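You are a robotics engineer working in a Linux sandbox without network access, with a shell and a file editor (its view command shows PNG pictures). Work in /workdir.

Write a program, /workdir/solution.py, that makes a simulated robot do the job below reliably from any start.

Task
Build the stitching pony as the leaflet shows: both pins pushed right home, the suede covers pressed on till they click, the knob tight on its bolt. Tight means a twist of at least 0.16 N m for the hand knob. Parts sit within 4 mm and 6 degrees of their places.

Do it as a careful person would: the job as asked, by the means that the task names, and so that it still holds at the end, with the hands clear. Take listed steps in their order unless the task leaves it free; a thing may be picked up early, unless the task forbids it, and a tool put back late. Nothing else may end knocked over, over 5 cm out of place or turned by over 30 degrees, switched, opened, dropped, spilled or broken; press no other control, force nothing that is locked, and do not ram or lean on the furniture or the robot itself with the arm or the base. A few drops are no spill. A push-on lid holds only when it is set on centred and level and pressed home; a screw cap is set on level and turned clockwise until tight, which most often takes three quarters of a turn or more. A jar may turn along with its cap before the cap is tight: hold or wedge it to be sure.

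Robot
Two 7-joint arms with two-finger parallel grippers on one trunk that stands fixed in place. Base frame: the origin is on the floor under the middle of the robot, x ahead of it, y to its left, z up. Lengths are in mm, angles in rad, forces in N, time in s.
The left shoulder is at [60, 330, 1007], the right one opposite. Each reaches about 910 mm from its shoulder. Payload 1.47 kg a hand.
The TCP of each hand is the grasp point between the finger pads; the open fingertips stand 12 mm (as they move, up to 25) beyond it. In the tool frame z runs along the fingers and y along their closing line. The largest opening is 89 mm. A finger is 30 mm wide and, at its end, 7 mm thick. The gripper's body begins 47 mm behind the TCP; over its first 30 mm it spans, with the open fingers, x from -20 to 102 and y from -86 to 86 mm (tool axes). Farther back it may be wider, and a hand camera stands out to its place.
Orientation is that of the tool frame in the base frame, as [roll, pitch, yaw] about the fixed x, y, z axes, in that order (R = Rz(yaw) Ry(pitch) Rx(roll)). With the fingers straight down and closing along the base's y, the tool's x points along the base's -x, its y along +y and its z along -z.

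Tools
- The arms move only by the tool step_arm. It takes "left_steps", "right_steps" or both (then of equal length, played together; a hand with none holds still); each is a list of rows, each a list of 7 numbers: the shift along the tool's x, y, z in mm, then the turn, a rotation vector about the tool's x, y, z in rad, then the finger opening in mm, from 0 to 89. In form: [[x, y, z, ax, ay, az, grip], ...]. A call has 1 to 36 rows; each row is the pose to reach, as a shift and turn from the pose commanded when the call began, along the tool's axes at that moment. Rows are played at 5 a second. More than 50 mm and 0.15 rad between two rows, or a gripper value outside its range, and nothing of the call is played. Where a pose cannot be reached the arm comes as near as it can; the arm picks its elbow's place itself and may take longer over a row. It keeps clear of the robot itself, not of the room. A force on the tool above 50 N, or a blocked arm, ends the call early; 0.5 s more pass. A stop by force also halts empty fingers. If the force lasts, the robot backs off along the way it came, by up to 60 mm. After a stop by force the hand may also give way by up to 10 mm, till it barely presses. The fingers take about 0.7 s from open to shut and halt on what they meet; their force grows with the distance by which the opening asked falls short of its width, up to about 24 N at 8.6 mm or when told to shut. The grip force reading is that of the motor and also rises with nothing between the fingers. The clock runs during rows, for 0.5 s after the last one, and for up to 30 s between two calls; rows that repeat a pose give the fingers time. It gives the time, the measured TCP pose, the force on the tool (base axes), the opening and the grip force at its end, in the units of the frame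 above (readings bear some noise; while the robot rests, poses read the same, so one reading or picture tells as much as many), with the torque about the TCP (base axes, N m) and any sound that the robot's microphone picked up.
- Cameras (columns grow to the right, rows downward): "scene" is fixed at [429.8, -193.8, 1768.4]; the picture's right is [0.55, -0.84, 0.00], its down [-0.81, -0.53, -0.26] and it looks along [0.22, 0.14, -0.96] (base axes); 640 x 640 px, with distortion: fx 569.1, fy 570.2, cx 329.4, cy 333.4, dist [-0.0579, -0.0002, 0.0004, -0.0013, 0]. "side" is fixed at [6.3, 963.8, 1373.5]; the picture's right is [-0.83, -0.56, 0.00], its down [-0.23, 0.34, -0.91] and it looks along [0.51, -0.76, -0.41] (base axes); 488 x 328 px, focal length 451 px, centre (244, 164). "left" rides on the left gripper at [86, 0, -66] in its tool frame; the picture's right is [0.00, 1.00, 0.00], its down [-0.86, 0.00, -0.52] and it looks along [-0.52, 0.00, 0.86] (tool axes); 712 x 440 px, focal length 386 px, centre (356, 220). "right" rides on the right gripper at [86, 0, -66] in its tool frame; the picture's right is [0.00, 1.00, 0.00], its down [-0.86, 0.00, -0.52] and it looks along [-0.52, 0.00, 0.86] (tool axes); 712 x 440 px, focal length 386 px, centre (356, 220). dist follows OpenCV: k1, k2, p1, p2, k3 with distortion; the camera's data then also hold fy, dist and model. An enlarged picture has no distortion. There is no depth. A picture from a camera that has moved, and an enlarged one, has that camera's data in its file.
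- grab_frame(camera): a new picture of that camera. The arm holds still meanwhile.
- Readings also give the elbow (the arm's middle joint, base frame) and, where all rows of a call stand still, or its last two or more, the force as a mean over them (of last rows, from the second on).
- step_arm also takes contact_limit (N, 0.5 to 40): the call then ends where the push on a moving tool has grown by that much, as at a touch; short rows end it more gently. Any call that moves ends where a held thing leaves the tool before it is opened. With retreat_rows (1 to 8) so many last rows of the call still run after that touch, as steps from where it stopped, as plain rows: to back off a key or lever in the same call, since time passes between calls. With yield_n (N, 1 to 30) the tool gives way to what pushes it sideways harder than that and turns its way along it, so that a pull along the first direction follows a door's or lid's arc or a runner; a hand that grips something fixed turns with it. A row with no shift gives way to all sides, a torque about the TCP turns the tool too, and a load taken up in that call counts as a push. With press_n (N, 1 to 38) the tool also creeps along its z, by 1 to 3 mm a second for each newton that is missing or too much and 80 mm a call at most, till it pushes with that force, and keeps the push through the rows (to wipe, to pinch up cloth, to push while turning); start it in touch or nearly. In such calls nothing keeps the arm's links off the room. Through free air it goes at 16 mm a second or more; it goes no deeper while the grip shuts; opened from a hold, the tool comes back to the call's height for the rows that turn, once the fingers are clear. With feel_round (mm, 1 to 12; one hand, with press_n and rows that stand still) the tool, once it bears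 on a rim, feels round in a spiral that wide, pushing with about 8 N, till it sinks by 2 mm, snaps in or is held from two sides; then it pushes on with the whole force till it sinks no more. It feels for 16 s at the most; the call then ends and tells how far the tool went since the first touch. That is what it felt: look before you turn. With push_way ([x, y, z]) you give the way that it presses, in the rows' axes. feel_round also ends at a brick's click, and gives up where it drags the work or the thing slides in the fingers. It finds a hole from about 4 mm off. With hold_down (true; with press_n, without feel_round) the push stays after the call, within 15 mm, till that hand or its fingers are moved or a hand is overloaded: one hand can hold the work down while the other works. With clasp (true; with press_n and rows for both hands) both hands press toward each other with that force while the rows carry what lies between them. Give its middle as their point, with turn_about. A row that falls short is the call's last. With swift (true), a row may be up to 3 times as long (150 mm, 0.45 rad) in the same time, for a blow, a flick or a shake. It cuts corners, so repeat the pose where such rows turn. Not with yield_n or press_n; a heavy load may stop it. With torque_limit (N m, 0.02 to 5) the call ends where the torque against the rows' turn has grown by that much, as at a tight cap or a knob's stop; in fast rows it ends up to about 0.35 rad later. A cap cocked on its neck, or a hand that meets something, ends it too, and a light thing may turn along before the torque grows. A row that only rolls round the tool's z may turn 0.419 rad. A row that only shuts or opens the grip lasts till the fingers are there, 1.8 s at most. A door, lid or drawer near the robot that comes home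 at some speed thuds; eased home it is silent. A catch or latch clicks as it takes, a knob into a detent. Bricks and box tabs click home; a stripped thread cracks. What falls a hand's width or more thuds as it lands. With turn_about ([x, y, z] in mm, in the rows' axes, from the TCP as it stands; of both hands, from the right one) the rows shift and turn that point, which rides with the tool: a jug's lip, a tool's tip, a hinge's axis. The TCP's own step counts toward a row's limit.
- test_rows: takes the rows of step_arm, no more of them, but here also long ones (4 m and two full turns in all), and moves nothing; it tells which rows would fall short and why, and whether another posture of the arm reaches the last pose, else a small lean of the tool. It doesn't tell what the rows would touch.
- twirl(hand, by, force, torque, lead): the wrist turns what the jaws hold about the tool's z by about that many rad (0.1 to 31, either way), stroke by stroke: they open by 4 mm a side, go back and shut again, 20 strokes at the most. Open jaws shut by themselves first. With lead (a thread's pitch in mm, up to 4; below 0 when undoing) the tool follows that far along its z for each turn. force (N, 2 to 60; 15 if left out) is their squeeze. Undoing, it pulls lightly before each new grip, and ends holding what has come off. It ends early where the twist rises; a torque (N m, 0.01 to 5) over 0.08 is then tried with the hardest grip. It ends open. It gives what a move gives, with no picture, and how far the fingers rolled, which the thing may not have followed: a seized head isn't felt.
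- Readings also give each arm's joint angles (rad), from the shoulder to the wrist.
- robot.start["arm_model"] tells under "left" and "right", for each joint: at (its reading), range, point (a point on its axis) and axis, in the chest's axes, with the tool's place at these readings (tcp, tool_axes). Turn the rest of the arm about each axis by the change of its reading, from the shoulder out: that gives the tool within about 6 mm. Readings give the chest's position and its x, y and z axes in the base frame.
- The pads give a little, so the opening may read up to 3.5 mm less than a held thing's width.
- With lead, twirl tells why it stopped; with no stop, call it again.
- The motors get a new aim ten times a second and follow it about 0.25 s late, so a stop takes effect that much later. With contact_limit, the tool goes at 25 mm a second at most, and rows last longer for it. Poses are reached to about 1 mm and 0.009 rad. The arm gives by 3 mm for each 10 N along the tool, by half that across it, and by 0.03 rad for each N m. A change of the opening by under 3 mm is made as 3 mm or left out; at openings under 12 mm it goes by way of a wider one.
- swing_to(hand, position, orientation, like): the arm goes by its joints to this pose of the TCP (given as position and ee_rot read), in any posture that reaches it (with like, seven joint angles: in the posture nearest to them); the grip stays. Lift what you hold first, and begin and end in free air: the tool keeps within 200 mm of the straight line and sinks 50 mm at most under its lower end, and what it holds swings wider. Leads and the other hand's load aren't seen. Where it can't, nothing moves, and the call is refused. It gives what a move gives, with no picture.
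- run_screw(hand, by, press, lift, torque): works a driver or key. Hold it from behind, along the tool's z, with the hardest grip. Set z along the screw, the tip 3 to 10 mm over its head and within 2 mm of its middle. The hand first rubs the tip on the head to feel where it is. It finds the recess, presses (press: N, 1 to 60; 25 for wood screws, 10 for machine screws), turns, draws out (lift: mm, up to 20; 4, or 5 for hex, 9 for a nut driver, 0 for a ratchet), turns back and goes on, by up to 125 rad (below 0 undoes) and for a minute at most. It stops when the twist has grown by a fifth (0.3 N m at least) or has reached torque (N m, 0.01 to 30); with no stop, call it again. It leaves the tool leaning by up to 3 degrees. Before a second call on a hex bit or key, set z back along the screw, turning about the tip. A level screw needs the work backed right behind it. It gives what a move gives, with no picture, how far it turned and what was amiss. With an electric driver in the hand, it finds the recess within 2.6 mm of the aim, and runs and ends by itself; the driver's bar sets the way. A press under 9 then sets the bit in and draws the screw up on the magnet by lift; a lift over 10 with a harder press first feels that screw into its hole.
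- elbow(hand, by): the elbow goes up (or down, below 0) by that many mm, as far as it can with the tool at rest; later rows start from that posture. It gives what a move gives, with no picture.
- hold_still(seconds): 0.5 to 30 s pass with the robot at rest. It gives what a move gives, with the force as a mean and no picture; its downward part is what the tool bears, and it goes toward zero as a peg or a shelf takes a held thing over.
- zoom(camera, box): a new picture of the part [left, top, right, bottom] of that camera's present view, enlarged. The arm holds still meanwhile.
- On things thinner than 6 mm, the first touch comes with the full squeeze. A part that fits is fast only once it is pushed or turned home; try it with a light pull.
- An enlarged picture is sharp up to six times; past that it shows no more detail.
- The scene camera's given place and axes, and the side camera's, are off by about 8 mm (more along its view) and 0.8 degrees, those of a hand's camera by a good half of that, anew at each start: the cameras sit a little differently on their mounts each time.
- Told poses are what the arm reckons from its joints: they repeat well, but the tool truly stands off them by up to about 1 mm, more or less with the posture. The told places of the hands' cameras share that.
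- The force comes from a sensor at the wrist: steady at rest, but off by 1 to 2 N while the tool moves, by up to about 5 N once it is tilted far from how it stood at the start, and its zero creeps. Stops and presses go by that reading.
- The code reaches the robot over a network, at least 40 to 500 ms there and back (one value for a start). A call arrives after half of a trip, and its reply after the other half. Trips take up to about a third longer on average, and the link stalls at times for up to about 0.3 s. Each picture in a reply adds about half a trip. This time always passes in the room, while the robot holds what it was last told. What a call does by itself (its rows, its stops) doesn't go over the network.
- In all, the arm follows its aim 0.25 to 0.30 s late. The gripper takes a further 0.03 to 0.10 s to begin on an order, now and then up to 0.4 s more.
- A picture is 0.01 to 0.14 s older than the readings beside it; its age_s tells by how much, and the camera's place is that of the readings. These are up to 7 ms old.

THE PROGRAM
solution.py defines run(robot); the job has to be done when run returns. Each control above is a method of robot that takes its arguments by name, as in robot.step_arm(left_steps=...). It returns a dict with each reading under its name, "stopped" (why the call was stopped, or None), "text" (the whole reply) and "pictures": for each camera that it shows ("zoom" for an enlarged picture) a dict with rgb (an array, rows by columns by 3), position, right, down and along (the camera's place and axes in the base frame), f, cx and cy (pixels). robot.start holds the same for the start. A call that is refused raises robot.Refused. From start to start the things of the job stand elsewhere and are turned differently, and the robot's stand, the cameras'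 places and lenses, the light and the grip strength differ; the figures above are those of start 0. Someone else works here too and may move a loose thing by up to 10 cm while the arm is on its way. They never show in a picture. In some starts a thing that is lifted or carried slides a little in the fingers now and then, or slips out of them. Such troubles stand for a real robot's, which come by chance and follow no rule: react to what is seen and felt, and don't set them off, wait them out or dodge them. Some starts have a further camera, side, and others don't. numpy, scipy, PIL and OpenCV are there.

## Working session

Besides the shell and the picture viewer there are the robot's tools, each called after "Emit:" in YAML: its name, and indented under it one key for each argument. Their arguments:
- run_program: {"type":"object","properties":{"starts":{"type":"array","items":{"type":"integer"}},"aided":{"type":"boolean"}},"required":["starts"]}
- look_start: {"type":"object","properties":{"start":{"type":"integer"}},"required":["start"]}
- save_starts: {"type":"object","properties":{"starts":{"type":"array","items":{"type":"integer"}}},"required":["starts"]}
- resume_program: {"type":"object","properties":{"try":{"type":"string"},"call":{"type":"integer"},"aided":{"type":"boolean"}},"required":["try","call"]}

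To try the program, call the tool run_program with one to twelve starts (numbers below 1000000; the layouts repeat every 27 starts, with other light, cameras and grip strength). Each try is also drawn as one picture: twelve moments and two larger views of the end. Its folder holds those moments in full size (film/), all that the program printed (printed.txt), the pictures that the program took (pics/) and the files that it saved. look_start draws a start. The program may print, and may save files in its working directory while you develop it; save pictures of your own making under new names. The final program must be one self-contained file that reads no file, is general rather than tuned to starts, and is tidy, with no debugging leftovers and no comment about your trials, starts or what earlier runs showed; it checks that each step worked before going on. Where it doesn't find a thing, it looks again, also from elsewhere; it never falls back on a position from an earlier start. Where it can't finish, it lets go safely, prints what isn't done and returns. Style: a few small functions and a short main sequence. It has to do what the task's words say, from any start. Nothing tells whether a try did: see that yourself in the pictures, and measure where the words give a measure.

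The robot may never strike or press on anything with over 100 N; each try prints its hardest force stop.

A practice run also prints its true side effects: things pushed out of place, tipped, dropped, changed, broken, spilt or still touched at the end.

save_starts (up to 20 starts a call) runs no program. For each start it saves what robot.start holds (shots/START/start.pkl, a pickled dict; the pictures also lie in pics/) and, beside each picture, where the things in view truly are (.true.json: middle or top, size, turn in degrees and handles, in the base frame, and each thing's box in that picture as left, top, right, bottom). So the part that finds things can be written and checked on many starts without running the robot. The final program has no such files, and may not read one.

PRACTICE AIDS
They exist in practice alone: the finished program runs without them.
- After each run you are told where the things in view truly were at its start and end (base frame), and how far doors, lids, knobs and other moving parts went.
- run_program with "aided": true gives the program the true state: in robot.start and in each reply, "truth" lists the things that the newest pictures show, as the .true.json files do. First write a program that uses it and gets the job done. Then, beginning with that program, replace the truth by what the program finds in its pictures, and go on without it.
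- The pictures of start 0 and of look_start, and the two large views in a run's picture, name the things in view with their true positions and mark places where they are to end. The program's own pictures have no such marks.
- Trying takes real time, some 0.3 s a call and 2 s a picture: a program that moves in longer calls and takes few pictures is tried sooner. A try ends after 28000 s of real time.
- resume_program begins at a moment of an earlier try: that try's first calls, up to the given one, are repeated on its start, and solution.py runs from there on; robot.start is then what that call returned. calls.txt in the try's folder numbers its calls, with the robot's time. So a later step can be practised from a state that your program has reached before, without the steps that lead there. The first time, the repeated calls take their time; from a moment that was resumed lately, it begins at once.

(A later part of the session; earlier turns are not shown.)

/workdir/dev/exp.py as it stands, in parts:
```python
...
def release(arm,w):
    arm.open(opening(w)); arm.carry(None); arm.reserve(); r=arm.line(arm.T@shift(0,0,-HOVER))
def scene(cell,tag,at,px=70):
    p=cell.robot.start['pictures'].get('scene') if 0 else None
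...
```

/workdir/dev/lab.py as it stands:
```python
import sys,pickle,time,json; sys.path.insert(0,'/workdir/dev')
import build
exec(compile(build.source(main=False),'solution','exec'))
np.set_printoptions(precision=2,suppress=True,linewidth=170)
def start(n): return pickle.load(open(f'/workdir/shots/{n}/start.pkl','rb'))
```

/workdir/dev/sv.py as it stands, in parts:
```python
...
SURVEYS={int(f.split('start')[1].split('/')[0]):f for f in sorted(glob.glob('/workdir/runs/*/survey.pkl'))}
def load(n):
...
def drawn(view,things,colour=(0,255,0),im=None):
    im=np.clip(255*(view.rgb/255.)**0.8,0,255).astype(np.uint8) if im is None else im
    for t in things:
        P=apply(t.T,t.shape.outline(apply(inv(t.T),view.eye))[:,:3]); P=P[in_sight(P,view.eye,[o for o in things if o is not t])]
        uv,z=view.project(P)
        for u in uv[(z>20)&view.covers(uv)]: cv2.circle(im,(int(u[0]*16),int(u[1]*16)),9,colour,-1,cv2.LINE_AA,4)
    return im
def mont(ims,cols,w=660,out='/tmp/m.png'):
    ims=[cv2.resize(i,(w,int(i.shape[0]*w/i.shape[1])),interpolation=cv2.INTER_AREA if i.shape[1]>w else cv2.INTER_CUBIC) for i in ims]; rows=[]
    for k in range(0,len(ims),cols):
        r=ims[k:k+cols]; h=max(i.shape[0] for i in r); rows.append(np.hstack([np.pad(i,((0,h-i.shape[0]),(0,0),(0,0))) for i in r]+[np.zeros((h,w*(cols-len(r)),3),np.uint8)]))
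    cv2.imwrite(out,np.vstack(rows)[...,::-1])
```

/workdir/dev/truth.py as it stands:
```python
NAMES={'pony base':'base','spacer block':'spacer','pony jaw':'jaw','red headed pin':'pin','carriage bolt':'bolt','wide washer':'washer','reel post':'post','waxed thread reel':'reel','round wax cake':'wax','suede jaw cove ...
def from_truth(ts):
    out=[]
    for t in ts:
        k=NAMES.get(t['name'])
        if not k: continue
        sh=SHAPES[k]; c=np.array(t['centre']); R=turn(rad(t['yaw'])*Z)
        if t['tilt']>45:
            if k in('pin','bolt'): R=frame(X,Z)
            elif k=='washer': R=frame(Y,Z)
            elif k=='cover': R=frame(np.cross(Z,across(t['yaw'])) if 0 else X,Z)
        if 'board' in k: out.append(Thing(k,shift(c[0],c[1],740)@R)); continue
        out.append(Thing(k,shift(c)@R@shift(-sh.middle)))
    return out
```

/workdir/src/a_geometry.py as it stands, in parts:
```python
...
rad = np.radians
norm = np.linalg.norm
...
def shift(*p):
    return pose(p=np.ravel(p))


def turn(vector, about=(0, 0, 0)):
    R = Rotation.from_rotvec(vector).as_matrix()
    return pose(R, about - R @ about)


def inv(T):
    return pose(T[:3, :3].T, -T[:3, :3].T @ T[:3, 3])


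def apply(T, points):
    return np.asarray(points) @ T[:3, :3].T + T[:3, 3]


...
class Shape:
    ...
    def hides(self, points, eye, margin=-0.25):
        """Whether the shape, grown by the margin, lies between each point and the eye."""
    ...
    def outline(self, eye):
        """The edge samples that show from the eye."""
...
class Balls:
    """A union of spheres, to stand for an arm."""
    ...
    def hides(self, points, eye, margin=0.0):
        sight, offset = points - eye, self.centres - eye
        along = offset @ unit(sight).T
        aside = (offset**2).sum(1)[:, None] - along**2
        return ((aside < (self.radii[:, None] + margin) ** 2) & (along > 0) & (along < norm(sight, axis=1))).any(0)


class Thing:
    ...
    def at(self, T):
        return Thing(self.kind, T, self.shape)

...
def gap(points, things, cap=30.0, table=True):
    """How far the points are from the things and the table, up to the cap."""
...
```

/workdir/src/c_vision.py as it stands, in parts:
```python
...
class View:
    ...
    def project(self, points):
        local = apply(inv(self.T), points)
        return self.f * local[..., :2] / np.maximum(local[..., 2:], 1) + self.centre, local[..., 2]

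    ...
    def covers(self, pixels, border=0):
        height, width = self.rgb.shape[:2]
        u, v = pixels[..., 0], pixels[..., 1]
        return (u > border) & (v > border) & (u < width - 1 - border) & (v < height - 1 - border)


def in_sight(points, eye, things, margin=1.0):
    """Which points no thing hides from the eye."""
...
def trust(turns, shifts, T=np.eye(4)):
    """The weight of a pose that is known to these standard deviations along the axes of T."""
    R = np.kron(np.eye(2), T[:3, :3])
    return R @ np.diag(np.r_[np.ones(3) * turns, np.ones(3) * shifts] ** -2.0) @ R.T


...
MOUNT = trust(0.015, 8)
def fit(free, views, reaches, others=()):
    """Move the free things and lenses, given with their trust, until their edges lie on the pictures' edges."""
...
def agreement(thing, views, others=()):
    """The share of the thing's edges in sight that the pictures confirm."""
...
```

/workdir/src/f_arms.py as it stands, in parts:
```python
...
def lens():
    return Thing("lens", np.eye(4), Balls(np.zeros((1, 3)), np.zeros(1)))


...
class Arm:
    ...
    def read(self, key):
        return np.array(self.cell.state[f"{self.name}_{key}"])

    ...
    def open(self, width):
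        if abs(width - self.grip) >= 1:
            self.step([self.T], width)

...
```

View /tmp/m.png

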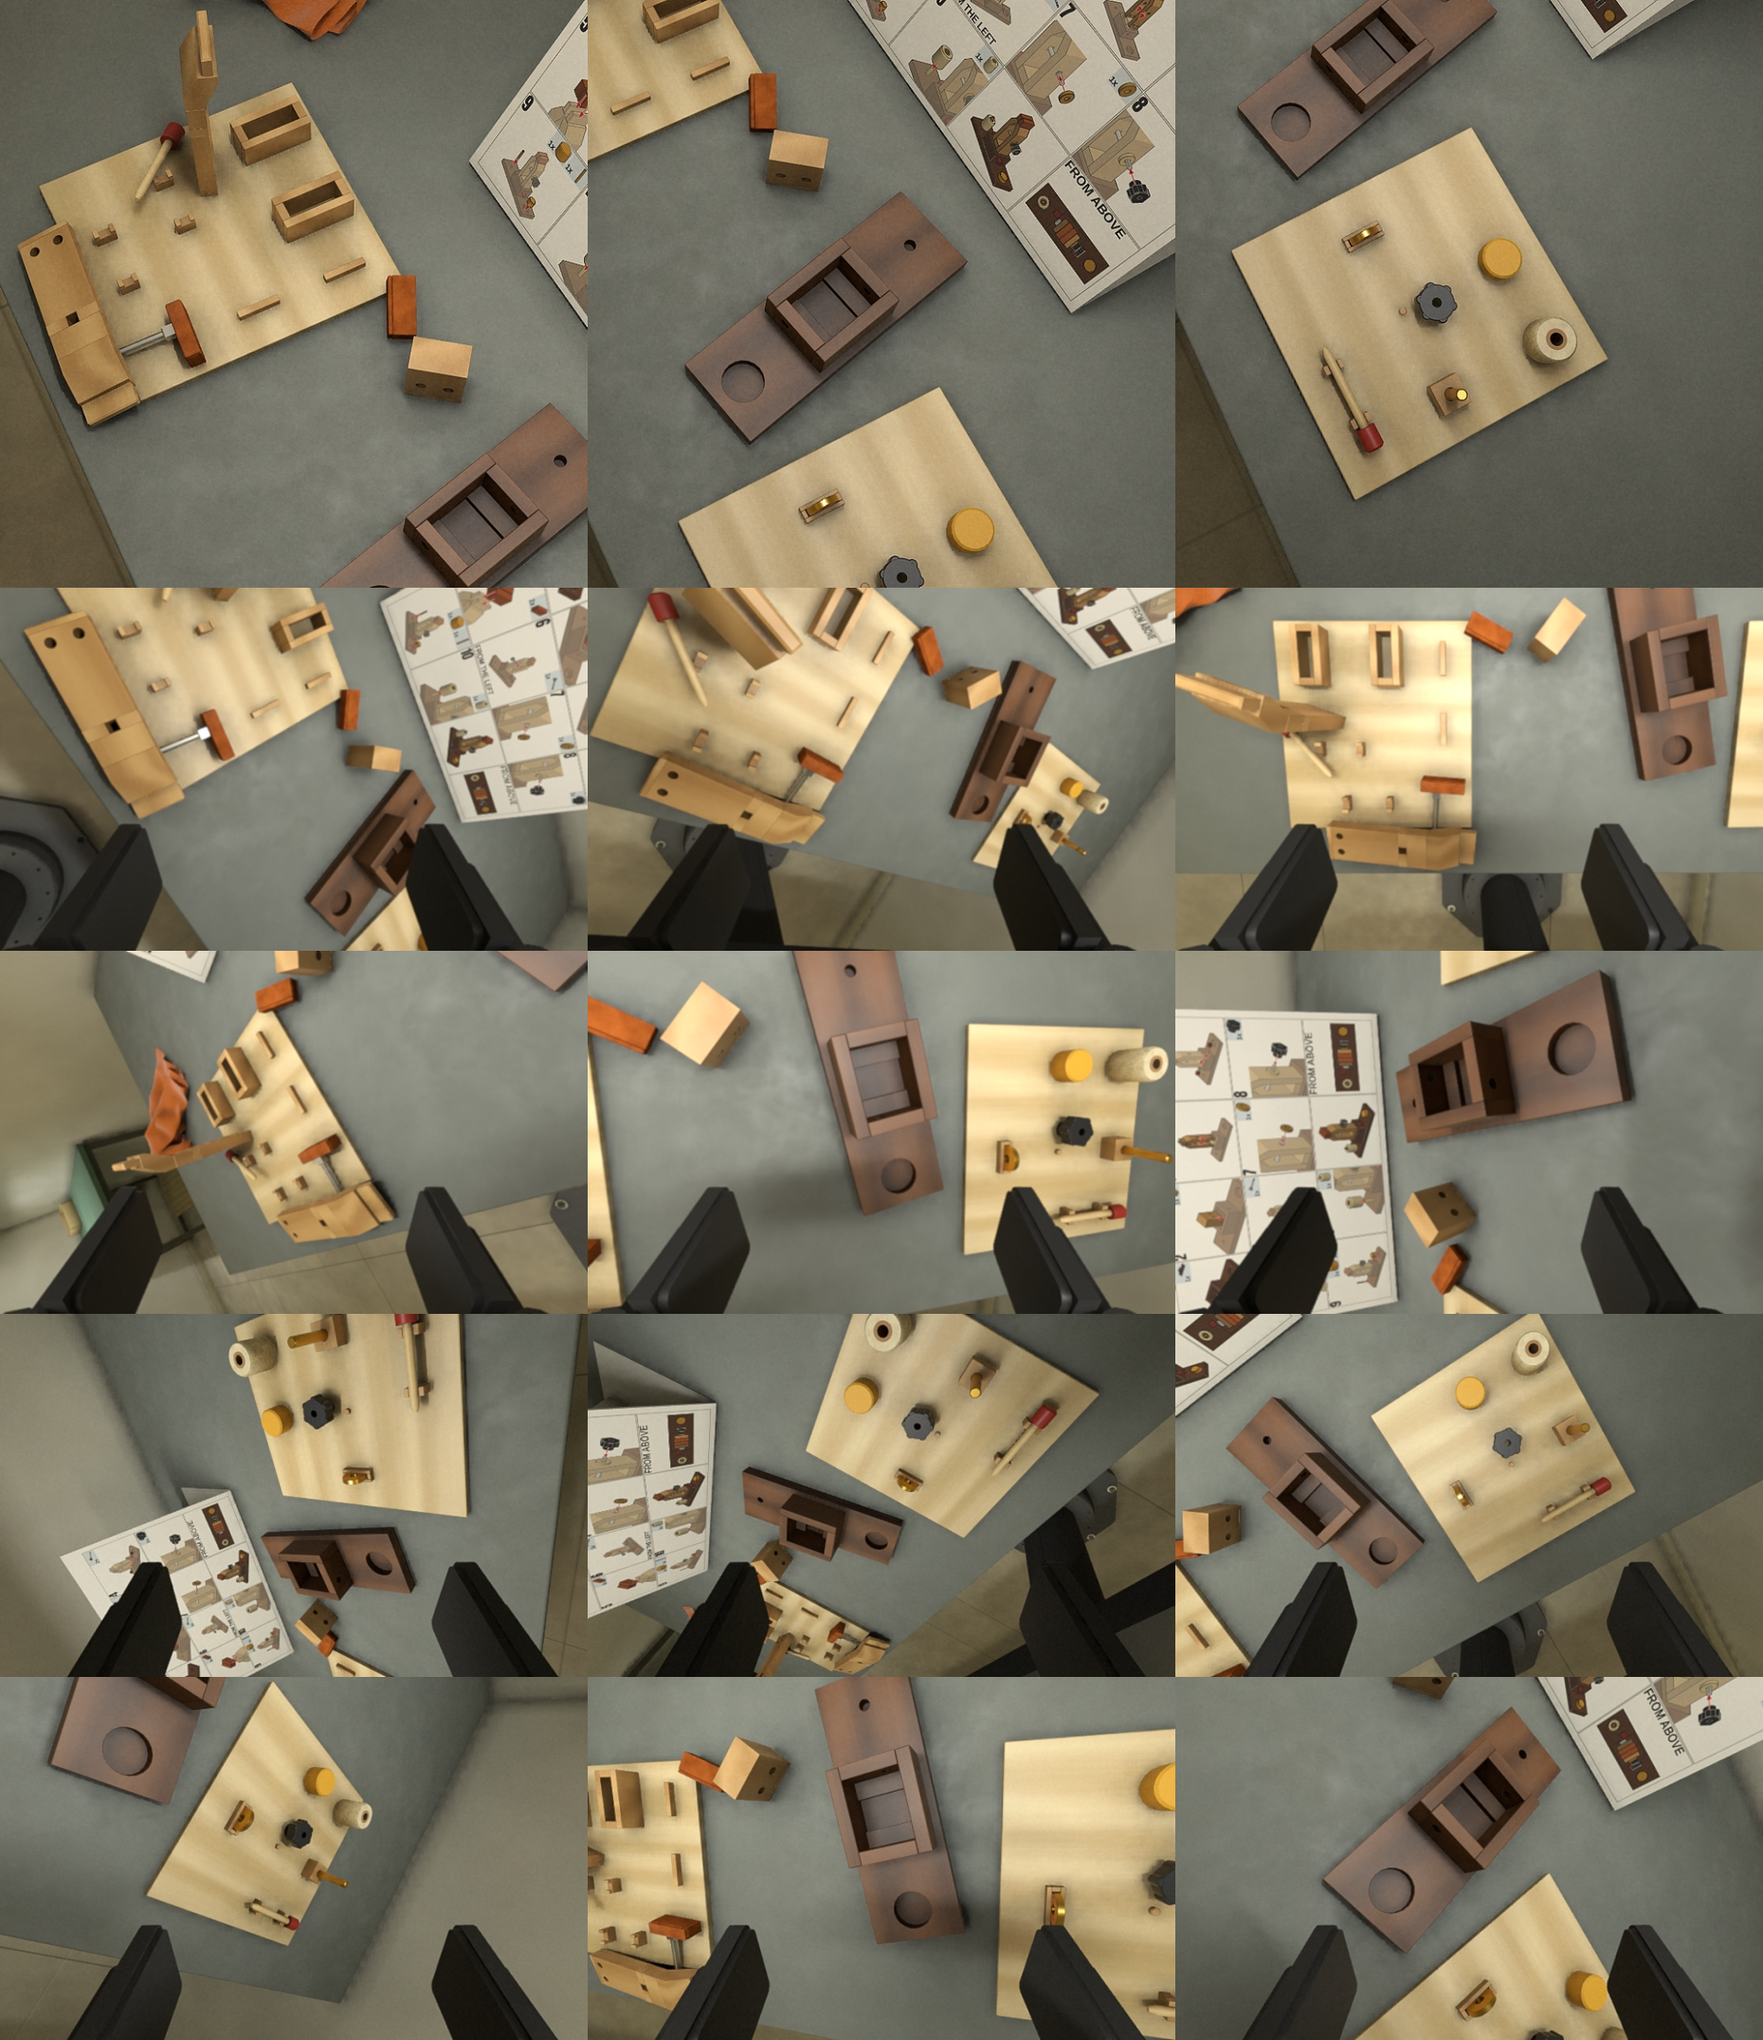

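```bash
cd /workdir
cat > /tmp/t.py <<'EOF'
exec(open('/workdir/dev/sv.py').read())
S=collections.defaultdict(list); t0=time.time()
for n in SURVEYS:
    cell,views,truth=load(n); names={t['name'] for t in truth}
    tr=truth+[t for f in('scene','side','left','right') for t in json.load(open(f'shots/{n}/pics/000_{f}.true.json'))['things'] if 'board' in t['name'] and t['name'] not in names and not names.add(t['name'])]
    things=from_truth(tr); tilt={id(th):t['tilt'] for th,t in zip(things,[t for t in tr if t['name'] in NAMES])}
    big=[t for t in things if t.kind in('base','parts board','jaw board')]
    hv=[v for v in views if v.cam!='scene']; sv=[v for v in views if v.cam=='scene']
    fit({**{t:trust((.001,.001,.01),(1,1,.5)) for t in big},cell.left.lens:MOUNT,cell.right.lens:MOUNT},hv,(10,7,5,3,2,1.2))
    fit({**{t:trust(.0001,.01) for t in big},cell.scene:trust(.02,12)},sv,(25,18,12,8,5,3,2,1.2))
    ag=[round(agreement(t,hv,things),2) for t in big]+[round(agreement(t,sv,things),2) for t in big]
    good=list(big)
    for t in things:
        if t in big: continue
        opts=[t.T]+([t.T@turn(np.pi*X,t.shape.middle)] if t.kind in('pin','bolt') else [])+([t.T@turn(np.pi*Z,t.shape.middle)] if t.kind=='jaw' else [])
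        best=(0,)
        for T in opts:
            c=t.at(T); fit({c:trust(.1,2)},views,(3,2,1.2),big); a=agreement(c,views,big)
            if a>best[0]: best=(a,c)
        if best[0]>.6: good.append(best[1])
    print(n,ag,[t.kind for t in good[3:]],round(time.time()-t0),flush=True)
    pickle.dump(dict(good=[(t.kind,t.T) for t in good],all=[(t.kind,t.T) for t in things],lens=[cell.left.lens.T,cell.right.lens.T,cell.scene.T]),open(f'/tmp/lab{n}.pkl','wb'))
EOF
python3 /tmp/t.py
```

```text
0 [np.float64(0.85), np.float64(0.81), np.float64(0.92), np.float64(0.83)] ['washer', 'post', 'reel', 'wax', 'knob'] 3
1 [np.float64(0.84), np.float64(0.79), np.float64(0.88), np.float64(0.83)] ['jaw', 'washer', 'post', 'reel', 'wax', 'cover', 'cover', 'knob'] 6
4 [np.float64(0.87), np.float64(0.8), np.float64(0.92), np.float64(0.81)] ['jaw', 'washer', 'post', 'reel', 'wax', 'knob'] 8
5 [np.float64(0.87), np.float64(0.81), np.float64(0.91), np.float64(0.82)] ['washer', 'post', 'reel', 'wax', 'cover', 'knob'] 11
10 [np.float64(0.86), np.float64(0.87)] ['washer', 'post', 'reel', 'wax', 'knob'] 13
11 [np.float64(0.86), np.float64(0.78), np.float64(0.91), np.float64(0.8)] ['jaw', 'washer', 'post', 'reel', 'wax', 'knob'] 16
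12 [np.float64(0.87), np.float64(0.74), np.float64(0.91), np.float64(0.85)] ['jaw', 'washer', 'post', 'reel', 'wax', 'knob'] 18
13 [np.float64(0.84), np.float64(0.79), np.float64(0.93), np.float64(0.78)] ['jaw', 'washer', 'post', 'reel', 'wax', 'knob'] 21
14 [np.float64(0.66), np.float64(0.62), np.float64(0.83), np.float64(0.9)] ['washer', 'post', 'reel', 'wax', 'knob'] 23
15 [np.float64(0.8), np.float64(0.79), np.float64(0.88), np.float64(0.83)] ['jaw', 'washer', 'post', 'reel', 'wax', 'knob'] 26
16 [np.float64(0.86), np.float64(0.9)] ['washer', 'post', 'reel', 'wax', 'cover', 'knob'] 27
18 [np.float64(0.84), np.float64(0.79), np.float64(0.92), np.float64(0.82)] ['washer', 'post', 'reel', 'wax', 'cover', 'knob'] 30
6 [np.float64(0.87), np.float64(0.91)] ['washer', 'post', 'reel', 'wax', 'knob'] 32
7 [np.float64(0.84), np.float64(0.81), np.float64(0.9), np.float64(0.92)] ['jaw', 'washer', 'post', 'reel', 'wax', 'cover', 'knob'] 35
8 [np.float64(0.91), np.float64(0.84), np.float64(0.92), np.float64(0.88)] ['jaw', 'washer', 'post', 'reel', 'wax', 'cover', 'knob'] 38
9 [np.float64(0.79), np.float64(0.77), np.float64(0.91), np.float64(0.85)] ['washer', 'post', 'reel', 'wax', 'knob'] 41
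```

```bash
cd /workdir; sed -i "s/'pony jaw board':'jaw board'/'pony jaw board':'jaw board','jaw board':'jaw board'/" dev/truth.py; sed -i "s/if best\[0\]>.6: good.append(best\[1\])/if best[0]>.6 or t.kind in('pin','bolt') and best[0]>.45: good.append(best[1])\n        if t.kind in('pin','bolt','spacer'): ag.append(t.kind+str(round(best[0],2)))/; s/round(agreement(t,\(.\)v,things),2)/round(float(agreement(t,\1v,things)),2)/g; s/print(n,ag,.*/print(n,ag,flush=True)/" /tmp/t.py; python3 /tmp/t.py; python3 -c "
import json
for t in json.load(open('/workdir/shots/17/pics/000_scene.true.json'))['things']: print(t)" | cut -c1-200
```

```text
0 [0.85, 0.81, 0.75, 0.92, 0.81, 0.83, 'spacer0.86', 'pin0.06', 'pin0.11', 'bolt0.09']
1 [0.84, 0.71, 0.79, 0.89, 0.76, 0.82, 'spacer0.86', 'pin0.07', 'pin0.12', 'bolt0.08']
4 [0.87, 0.68, 0.8, 0.92, 0.71, 0.8, 'spacer0.88', 'pin0.03', 'pin0.11', 'bolt0.08']
5 [0.88, 0.75, 0.82, 0.89, 0.65, 0.82, 'spacer0.25', 'pin0.05', 'pin0.1', 'bolt0.09']
10 [0.86, 0.72, 0.87, 0.81, 'spacer0.85', 'pin0.07', 'pin0.15', 'bolt0.1']
11 [0.87, 0.75, 0.79, 0.91, 0.8, 0.82, 'spacer0.85', 'pin0.24', 'pin0.09', 'bolt0.11']
12 [0.88, 0.73, 0.74, 0.91, 0.8, 0.83, 'spacer0.85', 'pin0.29', 'pin0.22', 'bolt0.18']
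13 [0.84, 0.79, 0.76, 0.93, 0.73, 0.81, 'spacer0.9', 'pin0.17', 'pin0.09', 'bolt0.11']
14 [0.69, 0.66, 0.57, 0.82, 0.9, 0.78, 'spacer0.48', 'pin0.37', 'pin0.1', 'bolt0.05']
15 [0.8, 0.67, 0.77, 0.88, 0.8, 0.84, 'spacer0.82', 'pin0.11', 'pin0.11', 'bolt0.08']
16 [0.86, 0.74, 0.9, 0.8, 'spacer0.85', 'pin0.18', 'pin0.12', 'bolt0.15']
18 [0.85, 0.73, 0.79, 0.92, 0.8, 0.81, 'spacer0.84', 'pin0.05', 'pin0.13', 'bolt0.16']
6 [0.88, 0.73, 0.92, 0.8, 'spacer0.85', 'pin0.31', 'pin0.14', 'bolt0.11']
7 [0.84, 0.73, 0.81, 0.9, 0.8, 0.92, 'spacer0.88', 'pin0.25', 'pin0.09', 'bolt0.4']
8 [0.92, 0.81, 0.84, 0.91, 0.81, 0.89, 'spacer0.91', 'pin0.23', 'pin0.09', 'bolt0.11']
9 [0.89, 0.8, 0.79, 0.91, 0.84, 0.84, 'spacer0.89', 'pin0.07', 'pin0.08', 'bolt0.09']
{'name': 'pony base', 'centre': [715.0, -50.0, 769.0], 'size': [260.0, 90.0, 58.0], 'yaw': -90.0, 'tilt': 0, 'foot_top_z': [740.0, 798.0], 'box': [251, 260, 388, 354]}
{'name': 'spacer block', 'centre': [812.0, -106.0, 768.0], 'size': [30.0, 50.0, 56.0], 'yaw': -56.0, 'tilt': 0, 'foot_top_z': [740.0, 796.0], 'box': [356, 254, 377, 290]}
{'name': 'pony jaw', 'centre': [750.0, 296.0, 844.0], 'size': [30.0, 50.0, 190.0], 'yaw': -94.0, 'tilt': 0, 'foot_top_z': [749.0, 939.0], 'box': [140, 171, 179, 218]}
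{'name': 'red headed pin', 'centre': [640.0, 290.0, 765.0], 'size': [18.0, 18.0, 94.0], 'yaw': 174.0, 'tilt': 90, 'foot_top_z': [756.0, 774.0], 'box': [128, 255, 170, 281]}
{'name': 'pony jaw', 'centre': [695.0, 243.0, 844.0], 'size': [30.0, 50.0, 190.0], 'yaw': 125.0, 'tilt': 0, 'foot_top_z': [749.0, 939.0], 'box': [150, 208, 194, 269]}
{'name': 'red headed pin', 'centre': [590.0, -383.0, 765.0], 'size': [18.0, 18.0, 94.0], 'yaw': 178.0, 'tilt': 90, 'foot_top_z': [756.0, 774.0], 'box': [429, 422, 477, 449]}
{'name': 'carriage bolt', 'centre': [567.0, 256.0, 765.0], 'size': [22.0, 22.0, 96.0], 'yaw': 54.0, 'tilt': 90, 'foot_top_z': [754.0, 776.0], 'box': [125, 292, 168, 321]}
{'name': 'wide washer', 'centre': [670.0, -265.0, 763.0], 'size': [27.0, 27.0, 6.0], 'yaw': -180.0, 'tilt': 90, 'foot_top_z': [749.0, 776.0], 'box': [406, 363, 415, 377]}
{'name': 'reel post', 'centre': [670.0, -420.0, 784.0], 'size': [10.0, 10.0, 70.0], 'yaw': 90.0, 'tilt': 0, 'foot_top_z': [749.0, 819.0], 'box': [483, 399, 496, 407]}
{'name': 'waxed thread reel', 'centre': [745.0, -428.0, 772.0], 'size': [37.0, 37.0, 46.0], 'yaw': -49.0, 'tilt': 0, 'foot_top_z': [749.0, 795.0], 'box': [491, 358, 517, 381]}
{'name': 'round wax cake', 'centre': [762.0, -361.0, 762.0], 'size': [36.0, 36.0, 26.0], 'yaw': 178.0, 'tilt': 0, 'foot_top_z': [749.0, 775.0], 'box': [464, 338, 485, 358]}
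{'name': 'suede jaw cover', 'centre': [852.0, 129.0, 747.0], 'size': [15.0, 55.0, 25.0], 'yaw': -179.0, 'tilt': 90, 'foot_top_z': [740.0, 755.0], 'box': [254, 203, 283, 225]}
{'name': 'suede jaw cover', 'centre': [654.0, 155.0, 761.0], 'size': [15.0, 55.0, 25.0], 'yaw': -94.0, 'tilt': 0, 'foot_top_z': [749.0, 774.0], 'box': [202, 276, 224, 305]}
{'name': 'hand knob', 'centre': [667.0, -365.0, 762.0], 'size': [36.0, 36.0, 27.0], 'yaw': 173.0, 'tilt': 0, 'foot_top_z': [749.0, 776.0], 'box': [448, 384, 469, 403]}
{'name': 'jaw board', 'centre': [661.0, 240.0, 758.0], 'size': [240.0, 260.0, 37.0], 'yaw': -94.0, 'tilt': 0, 'foot_top_z': [740.0, 777.0], 'box': [95, 199, 262, 356]}
```

```bash
cd /workdir; python3 - <<'EOF'
s=open('/tmp/t.py').read()
s=s.replace("opts=[t.T]+([t.T@turn(np.pi*X,t.shape.middle)] if t.kind in('pin','bolt') else [])+","opts=[t.T]+([turn(a*Z,t.middle)@t.T for a in rad([90,-90,83,-83,97,-97])] if t.kind in('pin','bolt') else [])+")
s=s.replace("if t.kind in('pin','bolt','spacer')","if t.kind in('pin','bolt')")
open('/tmp/t.py','w').write(s)
EOF
python3 /tmp/t.py
cat > /tmp/t2.py <<'EOF'
exec(open('/workdir/dev/sv.py').read())
rows=collections.defaultdict(list); raw=[]
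for n in SURVEYS:
    cell,views,truth=load(n); d=pickle.load(open(f'/tmp/lab{n}.pkl','rb')); cell.left.lens.T,cell.right.lens.T,cell.scene.T=d['lens']
    good=[Thing(*x) for x in d['good']]; allt=[Thing(*x) for x in d['all']]
    unk=[Thing('u',shift(t.middle),Balls(np.zeros((1,3)),np.array([t.shape.radius]))) for t in allt if min(norm(t.middle-g.middle) for g in good)>8]
    mid=np.mean([t.middle for t in good if 'board' in t.kind],0)
    g=np.stack(np.meshgrid(np.arange(-100,200,15.),np.arange(-480,440,15.),[0]),-1).reshape(-1,3)+[mid[0],mid[1],740.2]; g=g[gap(g,good+unk,table=False)>12]
    def samp(v,P,oth):
        uv,z=v.project(P); k=v.covers(uv,3)&(z>20)
        if k.sum()<3: return np.zeros((0,3))
        k&=in_sight(P,v.eye,oth+v.blockers,2.5); u=uv[k].round().astype(int); return v.levels[0][u[:,1],u[:,0]]
    for cam in('scene','left','right'):
        vs=[v for v in views if v.cam==cam and v.tag!='all']; tabs=[samp(v,g,good+unk) for v in vs]; ref=np.median(np.vstack(tabs),0); raw.append(ref)
        print(n,cam,ref.round(),[int(np.median(t[:,1])) for t in tabs if len(t)]) if n in(0,7,12,16) else 0
        rows['table'].append(np.c_[np.vstack(tabs),np.tile(ref,(sum(map(len,tabs)),1))])
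        for v in vs:
            for t in good:
                L=t.shape.skin; e=apply(inv(t.T),v.eye); ok=~t.shape.hides(L,e); L=L[ok]
                o=t.shape.outline(e)[:,:3]; uo=v.project(apply(t.T,o))[0]; ul=v.project(apply(t.T,L))[0]; L=L[cdist(ul,uo).min(1)>1.5]
                parts={t.kind:L}
                if t.kind=='pin': parts={'head':L[L[:,2]<0],'shaft':L[L[:,2]>0]}
                if 'board' in t.kind: parts={'board':L[(np.abs(L[:,2]-9)<.1)],'fixture':L[L[:,2]>10]}
                for k,L in parts.items():
                    if len(L)>2:
                        c=samp(v,apply(t.T,L[::max(1,len(L)//150)]),[o for o in good if o is not t]+unk); rows[k].append(np.c_[c,np.tile(ref,(len(c),1))])
pickle.dump({k:np.vstack(r) for k,r in rows.items()},open('/tmp/cols.pkl','wb'))
print(np.percentile(raw,[0,25,50,75,100],axis=0))
EOF
python3 /tmp/t2.py
```

```text
0 [0.85, 0.81, 0.75, 0.92, 0.81, 0.83, 'pin0.76', 'pin0.78', 'bolt0.69']
1 [0.84, 0.71, 0.79, 0.89, 0.76, 0.82, 'pin0.71', 'pin0.8', 'bolt0.72']
4 [0.87, 0.68, 0.8, 0.92, 0.71, 0.8, 'pin0.79', 'pin0.78', 'bolt0.77']
5 [0.88, 0.75, 0.82, 0.89, 0.65, 0.82, 'pin0.8', 'pin0.8', 'bolt0.77']
10 [0.86, 0.72, 0.87, 0.81, 'pin0.8', 'pin0.79', 'bolt0.79']
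11 [0.87, 0.75, 0.79, 0.91, 0.8, 0.82, 'pin0.24', 'pin0.79', 'bolt0.74']
12 [0.88, 0.73, 0.74, 0.91, 0.8, 0.83, 'pin0.54', 'pin0.81', 'bolt0.58']
13 [0.84, 0.79, 0.76, 0.93, 0.73, 0.81, 'pin0.5', 'pin0.75', 'bolt0.75']
14 [0.69, 0.66, 0.57, 0.82, 0.9, 0.78, 'pin0.26', 'pin0.67', 'bolt0.62']
15 [0.8, 0.67, 0.77, 0.88, 0.8, 0.84, 'pin0.47', 'pin0.78', 'bolt0.72']
16 [0.86, 0.74, 0.9, 0.8, 'pin0.56', 'pin0.76', 'bolt0.53']
18 [0.85, 0.73, 0.79, 0.92, 0.8, 0.81, 'pin0.74', 'pin0.81', 'bolt0.7']
6 [0.88, 0.73, 0.92, 0.8, 'pin0.26', 'pin0.76', 'bolt0.79']
7 [0.84, 0.73, 0.81, 0.9, 0.8, 0.92, 'pin0.23', 'pin0.78', 'bolt0.31']
8 [0.92, 0.81, 0.84, 0.91, 0.81, 0.89, 'pin0.83', 'pin0.8', 'bolt0.79']
9 [0.89, 0.8, 0.79, 0.91, 0.84, 0.84, 'pin0.83', 'pin0.81', 'bolt0.77']
0 scene [104. 107. 104.] [111, 109, 100]
0 left [112. 115. 114.] [108, 107, 112, 121, 118, 132]
0 right [130. 133. 131.] [132, 142, 137, 120, 136, 129]
12 scene [90. 94. 90.] [98, 95, 89]
12 left [112. 111. 100.] [103, 113, 126, 107, 112, 113]
12 right [105. 111. 118.] [105, 119, 115, 104, 116, 110]
16 scene [121. 116. 104.] [114, 116, 114]
16 left [123. 125. 113.] [120, 129, 128, 109, 121, 132]
16 right [135. 135. 122.] [132, 146, 147, 135, 121, 134]
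7 scene [111. 111. 101.] [120, 110, 104]
7 left [136. 138. 126.] [132, 134, 155, 142, 139, 133]
7 right [121. 124. 112.] [125, 119, 127, 107, 133, 124]
[[ 89.08  91.89  83.24]
 [110.26 111.33 104.22]
 [120.7  121.52 114.61]
 [127.31 130.58 121.54]
 [154.75 150.82 141.13]]
```

```bash
cd /workdir; cat > /tmp/t3.py <<'EOF'
import pickle,numpy as np,cv2
np.set_printoptions(precision=2,suppress=True,linewidth=170)
R=pickle.load(open('/tmp/cols.pkl','rb')); ims=[]
def feat(c,ref):
    l=np.log((c+6)/(ref+6)); return np.c_[l[:,0]-l[:,1],l[:,1]-l[:,2],l[:,1]]
for k,a in R.items():
    f=feat(a[:,:3],a[:,3:]); p=np.percentile(f,[16,50,84],axis=0); print(f'{k:8s}',len(f),p[1],(p[2]-p[0])/2,np.corrcoef(f.T)[[0,0,1],[1,2,2]])
    pair=[]
    for (i,j),rng in(((1,0),((-.3,1.7),(-.2,1.4))),((2,0),((-2,1),(-.2,1.4)))):
        H=np.histogram2d(f[:,j],f[:,i],bins=80,range=rng[::-1])[0][::-1]; H=(255*(H/H.max())**.4).astype(np.uint8); H[0]=H[:,0]=90; pair.append(cv2.resize(H,(200,200),interpolation=0))
    im=np.hstack(pair); cv2.putText(im,k,(5,15),0,.5,255); ims.append(im)
ims+=[ims[0]*0]*(-len(ims)%4)
cv2.imwrite('/tmp/m.png',np.vstack([np.hstack(ims[k:k+4]) for k in range(0,len(ims),4)]))
EOF
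python3 /tmp/t3.py
```

```text
table    56805 [0. 0. 0.] [0.01 0.01 0.11] [ 0.91 -0.27 -0.33]
base     28735 [ 0.28  0.16 -0.47] [0.1  0.14 0.58] [ 0.93 -0.73 -0.8 ]
board    25114 [0.14 0.21 0.32] [0.02 0.05 0.13] [ 0.86 -0.55 -0.54]
fixture  17371 [ 0.26  0.38 -0.25] [0.07 0.13 0.38] [ 0.94 -0.78 -0.79]
spacer   30074 [ 0.26  0.37 -0.37] [0.05 0.1  0.46] [ 0.94 -0.53 -0.54]
head     3337 [ 0.92  0.16 -0.88] [0.19 0.11 0.26] [ 0.08 -0.83 -0.41]
shaft    5507 [0.16 0.27 0.25] [0.01 0.03 0.12] [ 0.56 -0.72 -0.58]
bolt     4765 [ 0.07  0.1  -0.2 ] [0.05 0.1  0.37] [ 0.87 -0.35 -0.45]
washer   2619 [ 0.36  0.93 -0.33] [0.08 0.26 0.19] [ 0.8  -0.72 -0.59]
post     2708 [ 0.41  0.85 -0.37] [0.06 0.28 0.16] [ 0.73 -0.65 -0.33]
reel     14472 [ 0.17  0.31 -0.06] [0.05 0.09 0.33] [ 0.79 -0.85 -0.8 ]
wax      10379 [ 0.33  0.89 -0.17] [0.07 0.2  0.38] [ 0.73 -0.88 -0.47]
knob     6968 [ 0.06  0.   -0.83] [0.07 0.16 0.39] [ 0.94 -0.49 -0.46]
jaw      13567 [ 0.3   0.44 -0.33] [0.04 0.07 0.23] [ 0.86 -0.62 -0.67]
cover    4307 [ 0.65  0.73 -0.55] [0.06 0.19 0.43] [ 0.89 -0.61 -0.75]
```

View /tmp/m.png

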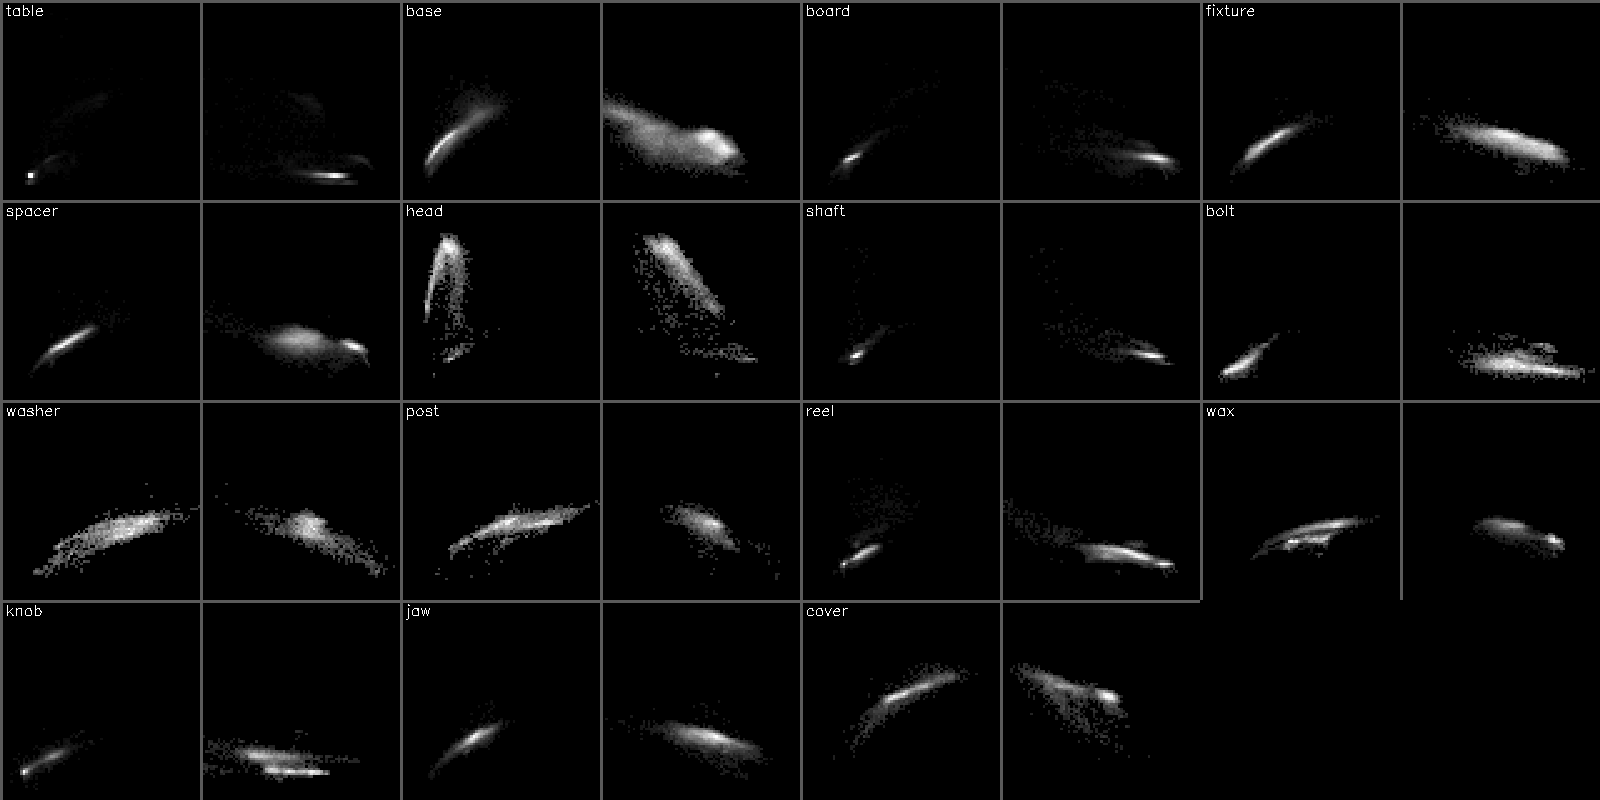

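```bash
cd /workdir; cat > /tmp/t3.py <<'EOF'
import pickle,numpy as np
np.set_printoptions(precision=2,suppress=True,linewidth=170)
R=pickle.load(open('/tmp/cols.pkl','rb'))
def feat(c,ref):
    l=np.log((c+6)/(ref+6)); return np.c_[l[:,0]-l[:,1],l[:,1]-l[:,2],l[:,1]]
S=np.array([.03,.06,.2])
for k,a in R.items():
    f=feat(a[:,:3],a[:,3:])/S; m=np.median(f,0); w=np.ones(len(f))
    for _ in range(10):
        m=(f*w[:,None]).sum(0)/w.sum(); C=((f-m).T*w)@(f-m)/w.sum(); e,V=np.linalg.eigh(C); d=((f-m)@V)**2/e; w=(d.sum(1)<9)*1.
    t=(f-m)@V[:,2]; lo,hi=np.percentile(t[w>0],[4,96]); print(f'{k:8s}',(m+lo*V[:,2])*S,(m+hi*V[:,2])*S,np.sqrt(e),round(w.mean(),2))
EOF
python3 /tmp/t3.py
cat > /tmp/t.py <<'EOF'
exec(open('/workdir/dev/sv.py').read())
cell,views,truth=load(7); d=pickle.load(open(f'/tmp/lab7.pkl','rb')); cell.left.lens.T,cell.right.lens.T,cell.scene.T=d['lens']
ims=[]
for n in (7,12,16):
    cell,views,truth=load(n); ims.append(views[0].rgb)
mont(ims,3,640)
EOF
python3 /tmp/t.py
```

```text
table    [ 0.    0.01 -0.15] [-0.   -0.01  0.14] [0.11 0.19 0.4 ] 0.77
base     [ 0.39  0.32 -1.06] [ 0.16  0.   -0.05] [0.33 1.44 2.99] 0.76
board    [0.16 0.28 0.18] [0.12 0.15 0.45] [0.19 0.38 0.86] 0.83
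fixture  [ 0.35  0.55 -0.68] [0.16 0.19 0.27] [0.41 0.85 3.07] 0.92
spacer   [ 0.33  0.5  -0.77] [0.21 0.24 0.33] [0.3  1.27 2.57] 0.92
head     [ 1.07  0.21 -1.09] [ 0.6  -0.02 -0.37] [0.37 0.95 4.68] 0.79
shaft    [0.18 0.31 0.11] [0.15 0.23 0.38] [0.19 0.28 0.63] 0.79
bolt     [ 0.12  0.2  -0.62] [ 0.01 -0.04  0.41] [0.47 1.1  2.25] 0.9
washer   [ 0.44  1.25 -0.37] [ 0.29  0.57 -0.32] [0.61 1.35 3.5 ] 0.8
post     [ 0.47  1.31 -0.45] [ 0.36  0.5  -0.34] [0.5  1.2  4.22] 0.86
reel     [ 0.22  0.43 -0.4 ] [0.09 0.13 0.49] [0.25 0.41 2.44] 0.81
wax      [ 0.43  1.12 -0.48] [0.24 0.62 0.41] [0.37 1.54 3.59] 0.93
knob     [ 0.18  0.29 -1.15] [ 0.01 -0.1  -0.47] [0.32 1.07 3.33] 0.88
jaw      [ 0.36  0.56 -0.63] [ 0.25  0.34 -0.02] [0.41 0.59 1.7 ] 0.83
cover    [ 0.76  1.06 -1.28] [ 0.6   0.58 -0.24] [0.38 0.64 3.36] 0.75
```

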